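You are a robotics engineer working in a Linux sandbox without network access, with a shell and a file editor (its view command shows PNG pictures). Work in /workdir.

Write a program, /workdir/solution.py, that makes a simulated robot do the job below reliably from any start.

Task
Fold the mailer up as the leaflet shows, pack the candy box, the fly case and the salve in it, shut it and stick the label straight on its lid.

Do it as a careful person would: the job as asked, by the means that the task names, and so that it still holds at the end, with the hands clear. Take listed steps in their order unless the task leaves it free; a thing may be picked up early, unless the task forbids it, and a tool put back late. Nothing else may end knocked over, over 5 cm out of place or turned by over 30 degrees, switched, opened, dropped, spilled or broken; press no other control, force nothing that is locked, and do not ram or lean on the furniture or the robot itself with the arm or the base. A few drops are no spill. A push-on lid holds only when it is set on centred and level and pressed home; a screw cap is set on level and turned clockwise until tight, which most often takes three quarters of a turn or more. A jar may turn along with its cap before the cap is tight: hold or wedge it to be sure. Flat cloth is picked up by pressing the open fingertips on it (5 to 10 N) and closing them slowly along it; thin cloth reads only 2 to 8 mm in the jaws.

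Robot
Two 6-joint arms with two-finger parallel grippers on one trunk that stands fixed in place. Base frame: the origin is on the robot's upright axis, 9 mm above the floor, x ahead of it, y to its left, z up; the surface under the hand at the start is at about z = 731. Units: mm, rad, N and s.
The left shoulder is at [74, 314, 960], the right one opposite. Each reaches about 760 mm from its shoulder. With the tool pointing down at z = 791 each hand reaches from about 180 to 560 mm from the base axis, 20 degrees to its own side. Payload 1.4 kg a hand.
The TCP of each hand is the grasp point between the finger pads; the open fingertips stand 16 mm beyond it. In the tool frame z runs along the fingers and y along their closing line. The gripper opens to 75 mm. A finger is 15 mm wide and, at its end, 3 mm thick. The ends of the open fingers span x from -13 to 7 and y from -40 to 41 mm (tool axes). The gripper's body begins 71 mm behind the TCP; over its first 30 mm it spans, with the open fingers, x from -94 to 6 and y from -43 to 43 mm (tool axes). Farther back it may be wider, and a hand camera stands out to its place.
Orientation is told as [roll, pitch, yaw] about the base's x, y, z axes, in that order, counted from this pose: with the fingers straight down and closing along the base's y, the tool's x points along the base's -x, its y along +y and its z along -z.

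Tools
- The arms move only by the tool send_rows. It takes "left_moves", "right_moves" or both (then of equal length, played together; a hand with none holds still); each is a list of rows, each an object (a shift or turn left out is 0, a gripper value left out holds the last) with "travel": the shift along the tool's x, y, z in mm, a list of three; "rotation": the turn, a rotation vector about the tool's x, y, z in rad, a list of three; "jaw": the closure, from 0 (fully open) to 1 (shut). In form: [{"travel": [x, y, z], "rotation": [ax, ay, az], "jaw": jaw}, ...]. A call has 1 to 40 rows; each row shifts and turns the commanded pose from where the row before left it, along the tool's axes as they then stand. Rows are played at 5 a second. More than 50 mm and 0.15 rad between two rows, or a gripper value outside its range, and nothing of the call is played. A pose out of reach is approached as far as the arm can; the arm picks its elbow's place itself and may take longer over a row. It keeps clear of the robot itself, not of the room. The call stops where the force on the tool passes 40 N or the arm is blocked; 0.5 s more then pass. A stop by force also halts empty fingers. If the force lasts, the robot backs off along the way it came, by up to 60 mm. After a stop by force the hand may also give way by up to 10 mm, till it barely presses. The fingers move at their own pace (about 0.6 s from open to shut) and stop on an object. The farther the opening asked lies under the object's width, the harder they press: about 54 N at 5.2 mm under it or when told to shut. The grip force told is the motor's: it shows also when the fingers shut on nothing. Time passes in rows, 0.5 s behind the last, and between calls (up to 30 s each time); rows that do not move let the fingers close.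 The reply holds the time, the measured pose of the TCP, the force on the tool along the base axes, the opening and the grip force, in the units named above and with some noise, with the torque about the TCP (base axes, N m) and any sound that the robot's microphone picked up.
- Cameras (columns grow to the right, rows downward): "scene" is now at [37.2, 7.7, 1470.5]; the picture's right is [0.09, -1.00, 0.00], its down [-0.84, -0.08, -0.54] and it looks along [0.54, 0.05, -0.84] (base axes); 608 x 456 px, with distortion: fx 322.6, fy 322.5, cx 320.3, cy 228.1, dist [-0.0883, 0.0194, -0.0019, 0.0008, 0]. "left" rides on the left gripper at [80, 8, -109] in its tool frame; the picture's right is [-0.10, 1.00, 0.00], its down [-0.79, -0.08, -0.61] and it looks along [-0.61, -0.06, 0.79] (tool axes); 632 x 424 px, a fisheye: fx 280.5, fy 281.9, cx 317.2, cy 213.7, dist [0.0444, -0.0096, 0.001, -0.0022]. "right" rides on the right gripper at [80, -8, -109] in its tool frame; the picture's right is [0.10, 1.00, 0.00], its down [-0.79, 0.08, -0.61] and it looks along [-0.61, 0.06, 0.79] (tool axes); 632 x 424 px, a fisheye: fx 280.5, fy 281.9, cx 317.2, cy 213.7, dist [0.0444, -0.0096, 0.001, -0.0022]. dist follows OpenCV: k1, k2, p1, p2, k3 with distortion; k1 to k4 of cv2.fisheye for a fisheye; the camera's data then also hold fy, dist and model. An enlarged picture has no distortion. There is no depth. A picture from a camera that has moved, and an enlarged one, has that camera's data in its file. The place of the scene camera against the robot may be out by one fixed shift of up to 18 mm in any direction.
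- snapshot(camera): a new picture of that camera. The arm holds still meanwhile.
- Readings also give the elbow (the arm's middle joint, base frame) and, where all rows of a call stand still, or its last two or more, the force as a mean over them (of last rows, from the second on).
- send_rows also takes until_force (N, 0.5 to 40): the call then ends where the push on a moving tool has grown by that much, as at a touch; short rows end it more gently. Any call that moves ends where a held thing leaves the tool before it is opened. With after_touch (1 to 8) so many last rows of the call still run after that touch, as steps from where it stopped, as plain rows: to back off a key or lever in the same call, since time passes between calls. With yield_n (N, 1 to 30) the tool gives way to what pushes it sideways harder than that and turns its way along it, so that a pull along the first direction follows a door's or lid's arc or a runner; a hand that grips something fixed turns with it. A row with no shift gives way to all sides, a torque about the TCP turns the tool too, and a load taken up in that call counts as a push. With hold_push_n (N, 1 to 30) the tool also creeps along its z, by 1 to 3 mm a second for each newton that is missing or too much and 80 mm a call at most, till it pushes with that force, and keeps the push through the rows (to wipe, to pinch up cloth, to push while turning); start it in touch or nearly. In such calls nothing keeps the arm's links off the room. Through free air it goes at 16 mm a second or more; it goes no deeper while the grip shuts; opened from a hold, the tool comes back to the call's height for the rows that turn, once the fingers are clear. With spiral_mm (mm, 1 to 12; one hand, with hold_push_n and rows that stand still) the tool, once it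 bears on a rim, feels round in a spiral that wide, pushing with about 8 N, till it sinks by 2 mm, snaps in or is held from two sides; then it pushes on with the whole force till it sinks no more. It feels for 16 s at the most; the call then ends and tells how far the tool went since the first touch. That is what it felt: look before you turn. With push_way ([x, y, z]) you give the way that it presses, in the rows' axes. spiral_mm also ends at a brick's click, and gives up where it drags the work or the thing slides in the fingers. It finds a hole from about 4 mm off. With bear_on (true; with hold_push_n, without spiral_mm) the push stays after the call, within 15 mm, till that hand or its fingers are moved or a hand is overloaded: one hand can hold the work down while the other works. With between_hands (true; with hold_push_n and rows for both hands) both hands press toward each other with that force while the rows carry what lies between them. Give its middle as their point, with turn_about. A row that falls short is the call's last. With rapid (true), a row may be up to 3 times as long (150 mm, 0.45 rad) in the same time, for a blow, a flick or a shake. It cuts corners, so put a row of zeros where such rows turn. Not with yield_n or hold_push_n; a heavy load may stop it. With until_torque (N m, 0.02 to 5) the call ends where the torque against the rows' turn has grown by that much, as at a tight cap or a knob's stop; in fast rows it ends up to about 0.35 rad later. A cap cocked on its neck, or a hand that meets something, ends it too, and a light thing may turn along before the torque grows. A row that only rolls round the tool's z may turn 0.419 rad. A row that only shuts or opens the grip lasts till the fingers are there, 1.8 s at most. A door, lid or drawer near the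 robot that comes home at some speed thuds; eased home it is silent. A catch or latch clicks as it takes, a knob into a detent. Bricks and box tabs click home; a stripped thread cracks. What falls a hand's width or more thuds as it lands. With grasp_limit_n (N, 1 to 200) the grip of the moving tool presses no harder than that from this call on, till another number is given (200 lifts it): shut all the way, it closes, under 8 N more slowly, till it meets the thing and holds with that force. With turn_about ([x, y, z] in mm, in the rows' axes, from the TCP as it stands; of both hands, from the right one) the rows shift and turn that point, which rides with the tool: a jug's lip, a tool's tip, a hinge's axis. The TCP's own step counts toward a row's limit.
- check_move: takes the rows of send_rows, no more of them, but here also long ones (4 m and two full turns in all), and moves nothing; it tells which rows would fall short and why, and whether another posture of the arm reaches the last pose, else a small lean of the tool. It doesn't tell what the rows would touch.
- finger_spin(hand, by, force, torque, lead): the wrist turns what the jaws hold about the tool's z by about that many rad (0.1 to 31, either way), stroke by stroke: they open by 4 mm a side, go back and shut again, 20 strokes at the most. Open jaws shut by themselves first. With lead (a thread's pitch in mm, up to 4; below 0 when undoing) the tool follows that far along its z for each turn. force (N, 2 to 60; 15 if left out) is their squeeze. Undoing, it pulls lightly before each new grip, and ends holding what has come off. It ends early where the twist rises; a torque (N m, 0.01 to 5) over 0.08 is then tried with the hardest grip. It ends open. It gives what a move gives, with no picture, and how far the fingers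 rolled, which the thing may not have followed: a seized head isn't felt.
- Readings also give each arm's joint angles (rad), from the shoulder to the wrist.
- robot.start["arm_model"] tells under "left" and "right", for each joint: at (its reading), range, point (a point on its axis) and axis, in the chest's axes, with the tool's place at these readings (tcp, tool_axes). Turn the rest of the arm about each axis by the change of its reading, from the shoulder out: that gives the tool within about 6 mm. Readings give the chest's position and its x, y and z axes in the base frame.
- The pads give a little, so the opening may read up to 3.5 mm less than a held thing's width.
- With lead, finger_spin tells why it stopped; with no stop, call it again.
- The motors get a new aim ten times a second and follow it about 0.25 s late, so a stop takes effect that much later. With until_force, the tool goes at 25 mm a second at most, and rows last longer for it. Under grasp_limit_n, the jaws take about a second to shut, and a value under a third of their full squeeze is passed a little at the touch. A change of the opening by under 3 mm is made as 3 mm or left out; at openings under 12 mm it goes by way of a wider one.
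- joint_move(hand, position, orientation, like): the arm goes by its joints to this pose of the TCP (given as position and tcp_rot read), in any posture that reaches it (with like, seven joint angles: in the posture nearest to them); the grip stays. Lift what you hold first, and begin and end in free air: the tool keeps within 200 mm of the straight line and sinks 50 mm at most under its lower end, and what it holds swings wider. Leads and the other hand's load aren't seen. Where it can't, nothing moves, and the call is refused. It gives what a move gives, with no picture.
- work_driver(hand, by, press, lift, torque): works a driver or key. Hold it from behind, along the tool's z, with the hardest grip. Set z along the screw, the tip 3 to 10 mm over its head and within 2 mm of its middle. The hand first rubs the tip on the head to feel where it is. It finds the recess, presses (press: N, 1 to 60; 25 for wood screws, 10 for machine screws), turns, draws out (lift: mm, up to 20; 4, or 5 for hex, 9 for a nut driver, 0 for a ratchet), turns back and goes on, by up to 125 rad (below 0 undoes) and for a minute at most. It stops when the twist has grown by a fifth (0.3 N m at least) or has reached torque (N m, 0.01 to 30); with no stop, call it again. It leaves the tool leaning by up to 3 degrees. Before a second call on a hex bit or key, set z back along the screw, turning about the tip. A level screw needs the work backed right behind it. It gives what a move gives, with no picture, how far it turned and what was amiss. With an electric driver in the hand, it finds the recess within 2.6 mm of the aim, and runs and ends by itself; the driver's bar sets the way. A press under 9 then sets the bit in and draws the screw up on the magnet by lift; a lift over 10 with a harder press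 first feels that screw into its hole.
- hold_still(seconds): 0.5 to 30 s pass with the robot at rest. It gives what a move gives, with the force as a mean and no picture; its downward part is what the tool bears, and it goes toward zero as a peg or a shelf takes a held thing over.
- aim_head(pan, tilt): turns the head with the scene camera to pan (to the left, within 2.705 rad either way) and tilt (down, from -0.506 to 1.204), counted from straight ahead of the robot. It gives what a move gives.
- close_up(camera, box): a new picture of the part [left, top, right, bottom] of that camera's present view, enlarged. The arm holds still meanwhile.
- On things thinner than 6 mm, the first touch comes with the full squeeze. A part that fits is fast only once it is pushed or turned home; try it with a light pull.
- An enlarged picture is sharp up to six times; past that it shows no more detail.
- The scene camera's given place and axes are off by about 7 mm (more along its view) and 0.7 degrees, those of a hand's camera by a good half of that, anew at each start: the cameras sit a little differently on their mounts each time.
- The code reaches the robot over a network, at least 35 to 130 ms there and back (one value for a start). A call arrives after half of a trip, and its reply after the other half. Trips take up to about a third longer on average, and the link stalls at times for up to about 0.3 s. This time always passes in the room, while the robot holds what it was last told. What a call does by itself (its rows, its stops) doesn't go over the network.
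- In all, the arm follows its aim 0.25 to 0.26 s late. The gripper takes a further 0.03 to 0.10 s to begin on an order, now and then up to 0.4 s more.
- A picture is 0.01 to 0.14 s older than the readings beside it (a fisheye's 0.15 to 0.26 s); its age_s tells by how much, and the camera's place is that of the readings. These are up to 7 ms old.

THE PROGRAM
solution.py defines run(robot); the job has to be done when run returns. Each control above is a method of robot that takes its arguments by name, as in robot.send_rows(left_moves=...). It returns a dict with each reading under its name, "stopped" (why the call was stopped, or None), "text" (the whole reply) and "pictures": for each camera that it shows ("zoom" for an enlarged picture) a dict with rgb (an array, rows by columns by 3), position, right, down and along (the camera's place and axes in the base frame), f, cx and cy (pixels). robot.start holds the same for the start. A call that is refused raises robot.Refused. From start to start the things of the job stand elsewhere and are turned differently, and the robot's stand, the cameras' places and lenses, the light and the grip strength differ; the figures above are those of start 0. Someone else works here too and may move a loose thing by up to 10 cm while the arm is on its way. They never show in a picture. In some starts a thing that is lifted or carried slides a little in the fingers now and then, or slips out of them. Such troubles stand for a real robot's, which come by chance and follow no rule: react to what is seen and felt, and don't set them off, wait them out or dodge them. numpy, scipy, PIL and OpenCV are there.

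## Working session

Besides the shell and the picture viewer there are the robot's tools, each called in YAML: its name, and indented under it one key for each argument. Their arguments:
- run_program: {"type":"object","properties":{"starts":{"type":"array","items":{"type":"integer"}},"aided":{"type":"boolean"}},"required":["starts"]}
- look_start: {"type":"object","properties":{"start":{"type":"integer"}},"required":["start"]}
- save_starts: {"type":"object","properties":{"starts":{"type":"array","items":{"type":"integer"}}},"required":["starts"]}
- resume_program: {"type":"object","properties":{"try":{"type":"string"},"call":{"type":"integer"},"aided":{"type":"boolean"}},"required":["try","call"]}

Start 0 reads:
clock: 0.0
left_position: [219.8, 507.9, 1006.0]
left_tcp_rot: [0.016, 0.014, 0.004]
left_wrist_force: [-0.2, 0.2, -0.1]
left_ft_torque: [0.01, 0.01, 0.01]
left_gripper_width: 74.9
left_grip_force: 0.2
left_joint angles: [-0.784, 0.075, 0.0, 1.646, 1.419, 1.592, -0.778]
left_elbow: [88.0, 328.2, 1223.1]
right_position: [264.8, -56.8, 947.2]
right_tcp_rot: [-0.026, 0.007, 0.007]
right_wrist_force: [0.0, -0.3, -0.6]
right_ft_torque: [0.02, 0.0, 0.02]
right_gripper_width: 74.9
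right_grip_force: 0.1
right_joint angles: [0.78, 0.319, 0.0, 1.587, 1.26, 1.585, 0.773]
right_elbow: [132.9, -227.9, 1211.2]
chest position: [-0.1, 0.0, 959.8]
chest axes: [[1.0, 0.0, 0.0], [0.0, 1.0, 0.0], [0.0, 0.0, 1.0]]
head pan, tilt: [0.093, 1.004]
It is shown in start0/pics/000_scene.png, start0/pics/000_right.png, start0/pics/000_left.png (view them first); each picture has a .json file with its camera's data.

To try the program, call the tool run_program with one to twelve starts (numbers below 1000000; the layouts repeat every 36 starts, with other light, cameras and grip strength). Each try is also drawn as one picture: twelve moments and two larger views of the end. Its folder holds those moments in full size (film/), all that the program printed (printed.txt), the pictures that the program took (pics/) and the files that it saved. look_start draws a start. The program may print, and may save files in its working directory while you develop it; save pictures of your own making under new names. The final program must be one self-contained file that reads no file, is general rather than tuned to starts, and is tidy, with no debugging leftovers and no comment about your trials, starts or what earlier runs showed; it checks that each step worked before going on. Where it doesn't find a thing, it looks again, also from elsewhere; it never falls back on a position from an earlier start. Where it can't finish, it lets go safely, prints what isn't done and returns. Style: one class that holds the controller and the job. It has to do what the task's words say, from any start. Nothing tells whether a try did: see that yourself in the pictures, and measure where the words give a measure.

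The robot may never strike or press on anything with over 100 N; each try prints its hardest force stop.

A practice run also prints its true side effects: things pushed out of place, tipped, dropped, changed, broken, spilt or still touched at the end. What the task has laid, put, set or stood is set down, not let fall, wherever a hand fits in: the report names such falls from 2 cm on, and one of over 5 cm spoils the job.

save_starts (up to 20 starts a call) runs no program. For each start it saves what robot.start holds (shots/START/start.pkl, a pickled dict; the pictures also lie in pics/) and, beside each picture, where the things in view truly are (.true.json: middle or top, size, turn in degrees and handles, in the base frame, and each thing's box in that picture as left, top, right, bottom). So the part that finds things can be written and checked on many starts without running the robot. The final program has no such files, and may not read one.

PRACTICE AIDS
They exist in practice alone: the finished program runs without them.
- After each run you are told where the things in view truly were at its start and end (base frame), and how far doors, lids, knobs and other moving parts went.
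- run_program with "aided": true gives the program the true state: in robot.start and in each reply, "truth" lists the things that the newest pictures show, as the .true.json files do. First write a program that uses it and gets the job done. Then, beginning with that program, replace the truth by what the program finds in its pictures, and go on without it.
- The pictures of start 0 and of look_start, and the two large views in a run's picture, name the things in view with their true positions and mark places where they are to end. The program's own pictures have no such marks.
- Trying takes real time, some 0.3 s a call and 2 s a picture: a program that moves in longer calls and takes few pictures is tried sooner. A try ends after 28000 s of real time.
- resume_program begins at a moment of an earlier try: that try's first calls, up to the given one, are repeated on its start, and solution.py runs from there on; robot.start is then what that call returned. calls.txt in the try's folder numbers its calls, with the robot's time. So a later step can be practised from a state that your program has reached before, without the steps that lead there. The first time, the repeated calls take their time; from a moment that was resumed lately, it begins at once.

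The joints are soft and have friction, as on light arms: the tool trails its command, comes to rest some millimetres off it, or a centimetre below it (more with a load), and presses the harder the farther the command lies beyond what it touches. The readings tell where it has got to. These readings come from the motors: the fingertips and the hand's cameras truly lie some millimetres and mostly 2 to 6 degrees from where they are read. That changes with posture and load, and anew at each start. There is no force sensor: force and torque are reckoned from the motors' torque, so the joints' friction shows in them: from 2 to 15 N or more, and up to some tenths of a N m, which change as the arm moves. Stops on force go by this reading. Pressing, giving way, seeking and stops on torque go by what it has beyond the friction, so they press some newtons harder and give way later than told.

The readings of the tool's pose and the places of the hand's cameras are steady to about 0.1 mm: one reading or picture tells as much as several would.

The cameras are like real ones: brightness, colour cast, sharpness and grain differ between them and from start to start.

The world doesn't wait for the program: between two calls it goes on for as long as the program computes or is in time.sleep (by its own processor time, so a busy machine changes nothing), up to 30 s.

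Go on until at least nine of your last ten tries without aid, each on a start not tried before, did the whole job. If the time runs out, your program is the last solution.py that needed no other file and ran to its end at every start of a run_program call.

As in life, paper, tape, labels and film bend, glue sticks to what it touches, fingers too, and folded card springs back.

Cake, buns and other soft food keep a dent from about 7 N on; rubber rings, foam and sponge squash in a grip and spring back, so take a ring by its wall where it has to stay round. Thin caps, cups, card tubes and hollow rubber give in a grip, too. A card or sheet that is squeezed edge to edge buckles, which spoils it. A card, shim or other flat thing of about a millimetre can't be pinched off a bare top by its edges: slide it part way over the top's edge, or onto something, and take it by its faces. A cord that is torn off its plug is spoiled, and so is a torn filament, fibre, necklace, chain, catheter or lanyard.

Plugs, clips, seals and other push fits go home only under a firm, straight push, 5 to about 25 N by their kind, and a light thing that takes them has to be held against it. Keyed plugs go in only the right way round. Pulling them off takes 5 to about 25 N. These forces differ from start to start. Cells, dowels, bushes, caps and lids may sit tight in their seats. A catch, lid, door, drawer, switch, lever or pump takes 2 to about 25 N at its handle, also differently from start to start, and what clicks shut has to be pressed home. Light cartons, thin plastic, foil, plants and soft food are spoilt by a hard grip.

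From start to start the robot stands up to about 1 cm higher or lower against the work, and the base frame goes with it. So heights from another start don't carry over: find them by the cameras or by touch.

```bash
cd /workdir && ls -laR . | head -50 && cat start0/pics/*.json; nproc; free -g
```

```text
.:
total 16
drwxr-xr-x  4 agent agent 4096 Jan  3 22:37 .
drwxr-xr-x 22 root  root  4096 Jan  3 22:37 ..
drwxr-xr-x  2 agent agent 4096 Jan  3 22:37 pics
drwxr-xr-x  3 agent agent 4096 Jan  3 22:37 start0

./pics:
total 8
drwxr-xr-x 2 agent agent 4096 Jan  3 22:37 .
drwxr-xr-x 4 agent agent 4096 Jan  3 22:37 ..

./start0:
total 12
drwxr-xr-x 3 agent agent 4096 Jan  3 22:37 .
drwxr-xr-x 4 agent agent 4096 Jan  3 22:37 ..
drwxr-xr-x 2 agent agent 4096 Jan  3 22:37 pics

./start0/pics:
total 1148
drwxr-xr-x 2 agent agent   4096 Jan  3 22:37 .
drwxr-xr-x 3 agent agent   4096 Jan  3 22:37 ..
-rw-r--r-- 1 agent agent    273 Jan  1  1970 000_left.json
-rw-r--r-- 1 agent agent 343715 Jan  1  1970 000_left.png
-rw-r--r-- 1 agent agent    272 Jan  1  1970 000_right.json
-rw-r--r-- 1 agent agent 361652 Jan  1  1970 000_right.png
-rw-r--r-- 1 agent agent    271 Jan  1  1970 000_scene.json
-rw-r--r-- 1 agent agent 442467 Jan  1  1970 000_scene.png
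{"position": [140.2, 514.4, 1117.0], "right": [0.0929, 0.9956, 0.0132], "down": [0.7964, -0.0823, 0.5991], "along": [0.5975, -0.0451, -0.8005], "f": 280.5, "cx": 317.2, "cy": 213.7, "fy": 281.9, "dist": [0.0444, -0.0096, 0.001, -0.0022], "model": "fisheye", "age_s": 0.221}{"position": [186.0, -63.5, 1056.6], "right": [-0.1046, 0.9942, -0.0252], "down": [0.791, 0.0986, 0.6038], "along": [0.6027, 0.0433, -0.7968], "f": 280.5, "cx": 317.2, "cy": 213.7, "fy": 281.9, "dist": [0.0444, -0.0096, 0.001, -0.0022], "model": "fisheye", "age_s": 0.179}{"position": [37.2, 7.7, 1470.5], "right": [0.0928, -0.9957, 0.0], "down": [-0.8395, -0.0782, -0.5377], "along": [0.5354, 0.0499, -0.8431], "f": 322.6, "cx": 320.3, "cy": 228.1, "fy": 322.5, "dist": [-0.0883, 0.0194, -0.0019, 0.0008, 0], "model": "radial", "age_s": 0.07}2
               total        used        free      shared  buff/cache   available
Mem:               3           0           3           0           0           3
Swap:              0           0           0
```

View /workdir/start0/pics/000_scene.png

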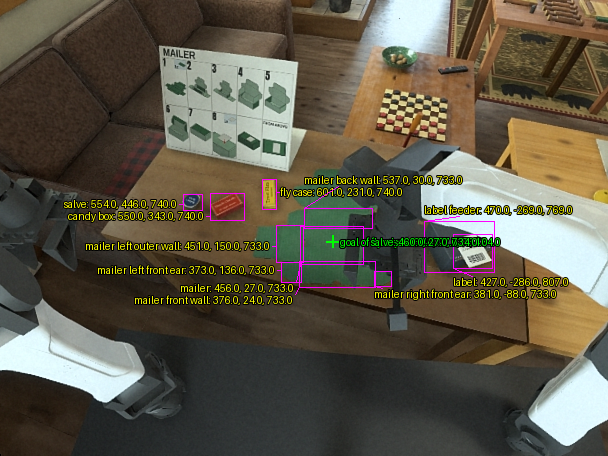

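View /workdir/start0/pics/000_right.png

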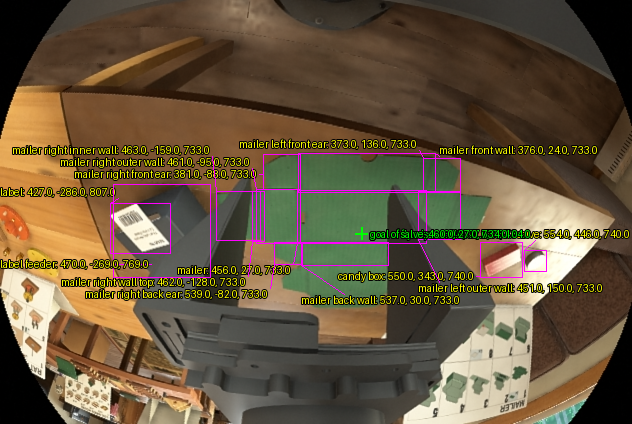

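View /workdir/start0/pics/000_left.png

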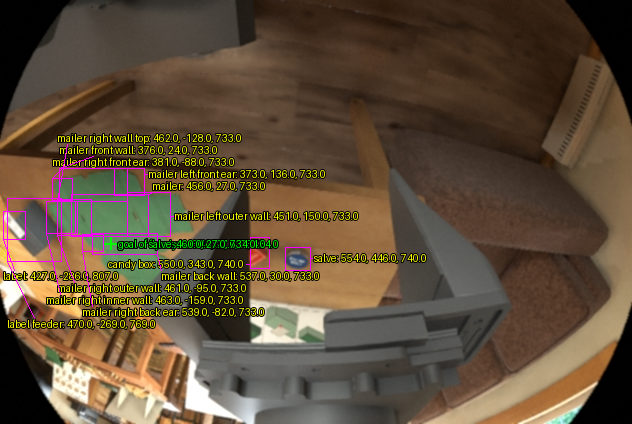

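save_starts:
  starts: [0,1,2,3,4,5,6,7,8,9,10,11,12,13,14,15,16,17,18,19]

```text
shots/0: start.pkl, pics/000_scene.true.json, pics/000_right.true.json, pics/000_left.true.json
shots/1: start.pkl, pics/000_scene.true.json, pics/000_right.true.json, pics/000_left.true.json
shots/2: start.pkl, pics/000_scene.true.json, pics/000_right.true.json, pics/000_left.true.json
shots/3: start.pkl, pics/000_scene.true.json, pics/000_right.true.json, pics/000_left.true.json
shots/4: start.pkl, pics/000_scene.true.json, pics/000_right.true.json, pics/000_left.true.json
shots/5: start.pkl, pics/000_scene.true.json, pics/000_right.true.json, pics/000_left.true.json
shots/6: start.pkl, pics/000_scene.true.json, pics/000_right.true.json, pics/000_left.true.json
shots/7: start.pkl, pics/000_scene.true.json, pics/000_right.true.json, pics/000_left.true.json
shots/8: start.pkl, pics/000_scene.true.json, pics/000_right.true.json, pics/000_left.true.json
shots/9: start.pkl, pics/000_scene.true.json, pics/000_right.true.json, pics/000_left.true.json
shots/10: start.pkl, pics/000_scene.true.json, pics/000_right.true.json, pics/000_left.true.json
shots/11: start.pkl, pics/000_scene.true.json, pics/000_right.true.json, pics/000_left.true.json
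shots/12: start.pkl, pics/000_scene.true.json, pics/000_right.true.json, pics/000_left.true.json
shots/13: start.pkl, pics/000_scene.true.json, pics/000_right.true.json, pics/000_left.true.json
shots/14: start.pkl, pics/000_scene.true.json, pics/000_right.true.json, pics/000_left.true.json
shots/15: start.pkl, pics/000_scene.true.json, pics/000_right.true.json, pics/000_left.true.json
shots/16: start.pkl, pics/000_scene.true.json, pics/000_right.true.json, pics/000_left.true.json
shots/17: start.pkl, pics/000_scene.true.json, pics/000_right.true.json, pics/000_left.true.json
shots/18: start.pkl, pics/000_scene.true.json, pics/000_right.true.json, pics/000_left.true.json
shots/19: start.pkl, pics/000_scene.true.json, pics/000_right.true.json, pics/000_left.true.json
```

save_starts:
  starts: [20,21,22,23,24,25,26,27,28,29,30,31,32,33,34,35]

```text
shots/20: start.pkl, pics/000_scene.true.json, pics/000_right.true.json, pics/000_left.true.json
shots/21: start.pkl, pics/000_scene.true.json, pics/000_right.true.json, pics/000_left.true.json
shots/22: start.pkl, pics/000_scene.true.json, pics/000_right.true.json, pics/000_left.true.json
shots/23: start.pkl, pics/000_scene.true.json, pics/000_right.true.json, pics/000_left.true.json
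shots/24: start.pkl, pics/000_scene.true.json, pics/000_right.true.json, pics/000_left.true.json
shots/25: start.pkl, pics/000_scene.true.json, pics/000_right.true.json, pics/000_left.true.json
shots/26: start.pkl, pics/000_scene.true.json, pics/000_right.true.json, pics/000_left.true.json
shots/27: start.pkl, pics/000_scene.true.json, pics/000_right.true.json, pics/000_left.true.json
shots/28: start.pkl, pics/000_scene.true.json, pics/000_right.true.json, pics/000_left.true.json
shots/29: start.pkl, pics/000_scene.true.json, pics/000_right.true.json, pics/000_left.true.json
shots/30: start.pkl, pics/000_scene.true.json, pics/000_right.true.json, pics/000_left.true.json
shots/31: start.pkl, pics/000_scene.true.json, pics/000_right.true.json, pics/000_left.true.json
shots/32: start.pkl, pics/000_scene.true.json, pics/000_right.true.json, pics/000_left.true.json
shots/33: start.pkl, pics/000_scene.true.json, pics/000_right.true.json, pics/000_left.true.json
shots/34: start.pkl, pics/000_scene.true.json, pics/000_right.true.json, pics/000_left.true.json
shots/35: start.pkl, pics/000_scene.true.json, pics/000_right.true.json, pics/000_left.true.json
```

```bash
cd /workdir && ls shots/0/pics; cat shots/0/pics/000_scene.true.json; echo; cat shots/0/pics/000_right.true.json; python3 -c "
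import pickle
s=pickle.load(open('shots/0/start.pkl','rb'))
for k,v in s.items():
    if k=='pictures':
        for c,p in v.items(): print(c,{a:(b if a!='rgb' else b.shape) for a,b in p.items()})
    else: print(k,':',v)
"; python3 -V; pip list 2>/dev/null
```

```text
000_left.json
000_left.png
000_left.true.json
000_right.json
000_right.png
000_right.true.json
000_scene.json
000_scene.png
000_scene.true.json
{"time_s": 0.0, "things": [{"name": "mailer", "centre": [456.0, 27.0, 733.0], "size": [186.0, 103.0, 3.0], "yaw": -88.0, "tilt": 0, "foot_top_z": [731.0, 734.0], "box": [300, 226, 363, 264]}, {"name": "candy box", "centre": [550.0, 343.0, 740.0], "size": [80.0, 48.0, 17.0], "yaw": -52.0, "tilt": 0, "foot_top_z": [731.0, 748.0], "box": [210, 193, 244, 220]}, {"name": "mailer inside", "top": [460.0, 27.0, 734.0], "size": [142.0, 76.0], "yaw": -88.0}, {"name": "fly case", "centre": [601.0, 231.0, 740.0], "size": [95.0, 36.0, 17.0], "yaw": 12.0, "tilt": 0, "foot_top_z": [731.0, 748.0], "box": [262, 179, 276, 209]}, {"name": "salve", "centre": [554.0, 446.0, 740.0], "size": [49.0, 49.0, 17.0], "yaw": 72.0, "tilt": 0, "foot_top_z": [731.0, 748.0], "box": [183, 194, 202, 210]}, {"name": "label", "centre": [427.0, -286.0, 807.0], "size": [60.0, 75.0, 0.0], "yaw": -68.0, "tilt": 0, "foot_top_z": [806.0, 807.0], "box": [453, 234, 492, 268]}, {"name": "mailer right front ear", "centre": [381.0, -88.0, 733.0], "handles": [[386.0, -105.0, 733.0]], "moves": "turns", "axis": [-1.0, -0.04, 0.0], "pivot": [378.0, -66.0, 733.0], "now": -0.0, "shut_open": [90.0, 0.0], "box": [374, 271, 391, 286]}, {"name": "mailer front wall", "centre": [376.0, 24.0, 733.0], "moves": "turns", "axis": [-0.04, 1.0, 0.0], "pivot": [404.0, 25.0, 733.0], "now": 0.0, "shut_open": [90.0, 0.0], "box": [299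, 261, 375, 287]}, {"name": "mailer right outer wall", "centre": [461.0, -95.0, 733.0], "moves": "turns", "axis": [-1.0, -0.04, 0.0], "pivot": [460.0, -66.0, 733.0], "now": -0.0, "shut_open": [90.0, 0.0]}, {"name": "mailer left front ear", "centre": [373.0, 136.0, 733.0], "handles": [[376.0, 154.0, 733.0]], "moves": "turns", "axis": [1.0, 0.04, 0.0], "pivot": [371.0, 114.0, 733.0], "now": -0.0, "shut_open": [90.0, 0.0], "box": [281, 262, 301, 282]}, {"name": "mailer right wall top", "centre": [462.0, -128.0, 733.0], "moves": "turns", "axis": [-1.0, -0.04, 0.0], "pivot": [462.0, -124.0, 733.0], "now": -0.0, "shut_open": [90.0, 0.0]}, {"name": "mailer right inner wall", "centre": [463.0, -159.0, 733.0], "handles": [[464.0, -180.0, 733.0]], "moves": "turns", "axis": [-1.0, -0.04, 0.0], "pivot": [462.0, -131.0, 733.0], "now": -0.0, "shut_open": [90.0, 0.0]}, {"name": "mailer left outer wall", "centre": [451.0, 150.0, 733.0], "moves": "turns", "axis": [1.0, 0.04, 0.0], "pivot": [452.0, 120.0, 733.0], "now": -0.0, "shut_open": [90.0, 0.0], "box": [276, 225, 303, 262]}, {"name": "mailer right back ear", "centre": [539.0, -82.0, 733.0], "handles": [[536.0, -99.0, 733.0]], "moves": "turns", "axis": [-1.0, -0.04, 0.0], "pivot": [541.0, -60.0, 733.0], "now": 0.0, "shut_open": [90.0, 0.0]}, {"name": "label feeder", "centre": [470.0, -269.0, 769.0], "size": [120.0, 118.0, 75.0], "yaw": -68.0, "tilt": 0, "foot_top_z": [731.0, 806.0], "box": [424, 221, 494, 272]}, {"name": "mailer back wall", "centre": [537.0, 30.0, 733.0], "moves": "turns", "axis": [0.04, -1.0, 0.0], "pivot": [507.0, 29.0, 733.0], "now": -0.0, "shut_open": [90.0, 0.0], "box": [304, 208, 372, 228]}]}
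{"time_s": 0.0, "things": [{"name": "mailer", "centre": [456.0, 27.0, 733.0], "size": [186.0, 103.0, 3.0], "yaw": -88.0, "tilt": 0, "foot_top_z": [731.0, 734.0], "box": [297, 190, 426, 243]}, {"name": "candy box", "centre": [550.0, 343.0, 740.0], "size": [80.0, 48.0, 17.0], "yaw": -52.0, "tilt": 0, "foot_top_z": [731.0, 748.0], "box": [480, 242, 522, 277]}, {"name": "mailer inside", "top": [460.0, 27.0, 734.0], "size": [142.0, 76.0], "yaw": -88.0}, {"name": "fly case", "centre": [601.0, 231.0, 740.0], "size": [95.0, 36.0, 17.0], "yaw": 12.0, "tilt": 0, "foot_top_z": [731.0, 748.0]}, {"name": "salve", "centre": [554.0, 446.0, 740.0], "size": [49.0, 49.0, 17.0], "yaw": 72.0, "tilt": 0, "foot_top_z": [731.0, 748.0], "box": [524, 250, 546, 271]}, {"name": "label", "centre": [427.0, -286.0, 807.0], "size": [60.0, 75.0, 0.0], "yaw": -68.0, "tilt": 0, "foot_top_z": [806.0, 807.0], "box": [110, 203, 170, 253]}, {"name": "mailer right front ear", "centre": [381.0, -88.0, 733.0], "handles": [[386.0, -105.0, 733.0]], "moves": "turns", "axis": [-1.0, -0.04, 0.0], "pivot": [378.0, -66.0, 733.0], "now": -0.0, "shut_open": [90.0, 0.0], "box": [263, 154, 300, 189]}, {"name": "mailer front wall", "centre": [376.0, 24.0, 733.0], "moves": "turns", "axis": [-0.04, 1.0, 0.0], "pivot": [404.0, 25.0, 733.0], "now": 0.0, "shut_open": [90.0, 0.0], "box": [298, 153, 435, 192]}, {"name": "mailer right outer wall", "centre": [461.0, -95.0, 733.0], "moves": "turns", "axis": [-1.0, -0.04, 0.0], "pivot": [460.0, -66.0, 733.0], "now": -0.0, "shut_open": [90.0, 0.0], "box": [256, 189, 300, 243]}, {"name": "mailer left front ear", "centre": [373.0, 136.0, 733.0], "handles": [[376.0, 154.0, 733.0]], "moves": "turns", "axis": [1.0, 0.04, 0.0], "pivot": [371.0, 114.0, 733.0], "now": -0.0, "shut_open": [90.0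, 0.0], "box": [423, 158, 460, 192]}, {"name": "mailer right wall top", "centre": [462.0, -128.0, 733.0], "moves": "turns", "axis": [-1.0, -0.04, 0.0], "pivot": [462.0, -124.0, 733.0], "now": -0.0, "shut_open": [90.0, 0.0], "box": [252, 191, 264, 241]}, {"name": "mailer right inner wall", "centre": [463.0, -159.0, 733.0], "handles": [[464.0, -180.0, 733.0]], "moves": "turns", "axis": [-1.0, -0.04, 0.0], "pivot": [462.0, -131.0, 733.0], "now": -0.0, "shut_open": [90.0, 0.0], "box": [216, 191, 260, 240]}, {"name": "mailer left outer wall", "centre": [451.0, 150.0, 733.0], "moves": "turns", "axis": [1.0, 0.04, 0.0], "pivot": [452.0, 120.0, 733.0], "now": -0.0, "shut_open": [90.0, 0.0], "box": [418, 191, 460, 239]}, {"name": "mailer right back ear", "centre": [539.0, -82.0, 733.0], "handles": [[536.0, -99.0, 733.0]], "moves": "turns", "axis": [-1.0, -0.04, 0.0], "pivot": [541.0, -60.0, 733.0], "now": 0.0, "shut_open": [90.0, 0.0], "box": [274, 242, 302, 264]}, {"name": "label feeder", "centre": [470.0, -269.0, 769.0], "size": [120.0, 118.0, 75.0], "yaw": -68.0, "tilt": 0, "foot_top_z": [731.0, 806.0], "box": [113, 184, 210, 277]}, {"name": "mailer back wall", "centre": [537.0, 30.0, 733.0], "moves": "turns", "axis": [0.04, -1.0, 0.0], "pivot": [507.0, 29.0, 733.0], "now": -0.0, "shut_open": [90.0, 0.0], "box": [301, 242, 388, 265]}]}stopped : None
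text : clock: 0.0
left_position: [219.8, 507.9, 1006.0]
left_tcp_rot: [0.016, 0.014, 0.004]
left_wrist_force: [-0.2, 0.2, -0.1]
left_ft_torque: [0.01, 0.01, 0.01]
left_gripper_width: 74.9
left_grip_force: 0.2
left_joint angles: [-0.784, 0.075, 0.0, 1.646, 1.419, 1.592, -0.778]
left_elbow: [88.0, 328.2, 1223.1]
right_position: [264.8, -56.8, 947.2]
right_tcp_rot: [-0.026, 0.007, 0.007]
right_wrist_force: [0.0, -0.3, -0.6]
right_ft_torque: [0.02, 0.0, 0.02]
right_gripper_width: 74.9
right_grip_force: 0.1
right_joint angles: [0.78, 0.319, 0.0, 1.587, 1.26, 1.585, 0.773]
right_elbow: [132.9, -227.9, 1211.2]
chest position: [-0.1, 0.0, 959.8]
chest axes: [[1.0, 0.0, 0.0], [0.0, 1.0, 0.0], [0.0, 0.0, 1.0]]
head pan, tilt: [0.093, 1.004]
clock : 0.0
left_position : [219.8, 507.9, 1006.0]
left_tcp_rot : [0.016, 0.014, 0.004]
left_wrist_force : [-0.2, 0.2, -0.1]
left_ft_torque : [0.01, 0.01, 0.01]
left_gripper_width : 74.9
left_grip_force : 0.2
left_joint angles : [-0.784, 0.075, 0.0, 1.646, 1.419, 1.592, -0.778]
left_elbow : [88.0, 328.2, 1223.1]
right_position : [264.8, -56.8, 947.2]
right_tcp_rot : [-0.026, 0.007, 0.007]
right_wrist_force : [0.0, -0.3, -0.6]
right_ft_torque : [0.02, 0.0, 0.02]
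right_gripper_width : 74.9
right_grip_force : 0.1
right_joint angles : [0.78, 0.319, 0.0, 1.587, 1.26, 1.585, 0.773]
right_elbow : [132.9, -227.9, 1211.2]
chest position : [-0.1, 0.0, 959.8]
chest axes : [[1.0, 0.0, 0.0], [0.0, 1.0, 0.0], [0.0, 0.0, 1.0]]
head pan, tilt : [0.093, 1.004]
scene {'position': array([  37.2,    7.7, 1470.5]), 'right': array([ 0.0928, -0.9957,  0.    ]), 'down': array([-0.8395, -0.0782, -0.5377]), 'along': array([ 0.5354,  0.0499, -0.8431]), 'f': 322.6, 'cx': 320.3, 'cy': 228.1, 'fy': 322.5, 'dist': array([-0.0883,  0.0194, -0.0019,  0.0008,  0.    ]), 'model': 'radial', 'age_s': 0.07, 'rgb': (456, 608, 3)}
right {'position': array([ 186. ,  -63.5, 1056.6]), 'right': array([-0.1046,  0.9942, -0.0252]), 'down': array([0.791 , 0.0986, 0.6038]), 'along': array([ 0.6027,  0.0433, -0.7968]), 'f': 280.5, 'cx': 317.2, 'cy': 213.7, 'fy': 281.9, 'dist': array([ 0.0444, -0.0096,  0.001 , -0.0022]), 'model': 'fisheye', 'age_s': 0.179, 'rgb': (424, 632, 3)}
left {'position': array([ 140.2,  514.4, 1117. ]), 'right': array([0.0929, 0.9956, 0.0132]), 'down': array([ 0.7964, -0.0823,  0.5991]), 'along': array([ 0.5975, -0.0451, -0.8005]), 'f': 280.5, 'cx': 317.2, 'cy': 213.7, 'fy': 281.9, 'dist': array([ 0.0444, -0.0096,  0.001 , -0.0022]), 'model': 'fisheye', 'age_s': 0.221, 'rgb': (424, 632, 3)}
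arm_model : {'left': {'at': [-0.78313, 0.07557, 0.0, 1.64672, 1.41895, 1.59226, -0.77894], 'range': [[-2.58309, 3.01942], [-1.53589, 2.05949], [0.0, 0.0], [0.03491, 3.05433], [-1.53589, 1.53589], [0.03491, 3.10669], [-2.05949, 2.05949]], 'point': [[60.0, 300.0, -40.9], [74.2, 314.1, 0.0], [74.2, 314.1, 0.0], [88.3, 328.1, 263.2], [266.4, 505.4, 285.6], [294.4, 533.3, 211.6], [265.9, 506.0, 176.3]], 'axis': [[0.0, 0.0, -1.0], [-0.7054, 0.7088, 0.0], [0.0, 0.0, 0.0], [-0.7054, 0.7088, 0.0], [-0.7054, 0.7088, 0.0], [0.7088, 0.7054, 0.0003], [0.0149, -0.0154, 0.9998]], 'slides': [False, False, False, False, False, False, False], 'tcp': [219.9, 507.8, 46.0], 'tool_axes': [[-0.9999, -0.0042, 0.0148], [-0.004, 0.9999, 0.0154], [-0.0149, 0.0154, -0.9998]]}, 'right': {'at': [0.78034, 0.31852, 0.0, 1.58616, 1.25995, 1.58389, 0.77388], 'range': [[-2.58309, 3.01942], [-1.53589, 2.05949], [0.0, 0.0], [0.03491, 3.05433], [-1.53589, 1.53589], [0.03491, 3.10669], [-2.05949, 2.05949]], 'point': [[60.0, -300.0, -40.9], [74.2, -285.9, 0.0], [74.2, -285.9, 0.0], [132.9, -227.7, 250.7], [311.4, -51.1, 227.1], [338.3, -24.5, 152.2], [310.0, -53.2, 117.8]], 'axis': [[0.0, 0.0, 1.0], [-0.7036, 0.7106, 0.0], [0.0, 0.0, 0.0], [-0.7036, 0.7106, 0.0], [-0.7036, 0.7106, 0.0], [-0.7104, -0.7034, 0.0231], [-0.0072, -0.0256, -0.9996]], 'slides': [False, False, False, False, False, False, False], 'tcp': [265.0, -56.8, -12.8], 'tool_axes': [[-1.0, -0.0065, 0.0073], [-0.0067, 0.9997, -0.0255], [-0.0072, -0.0256, -0.9996]]}}
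Python 3.13.15
```

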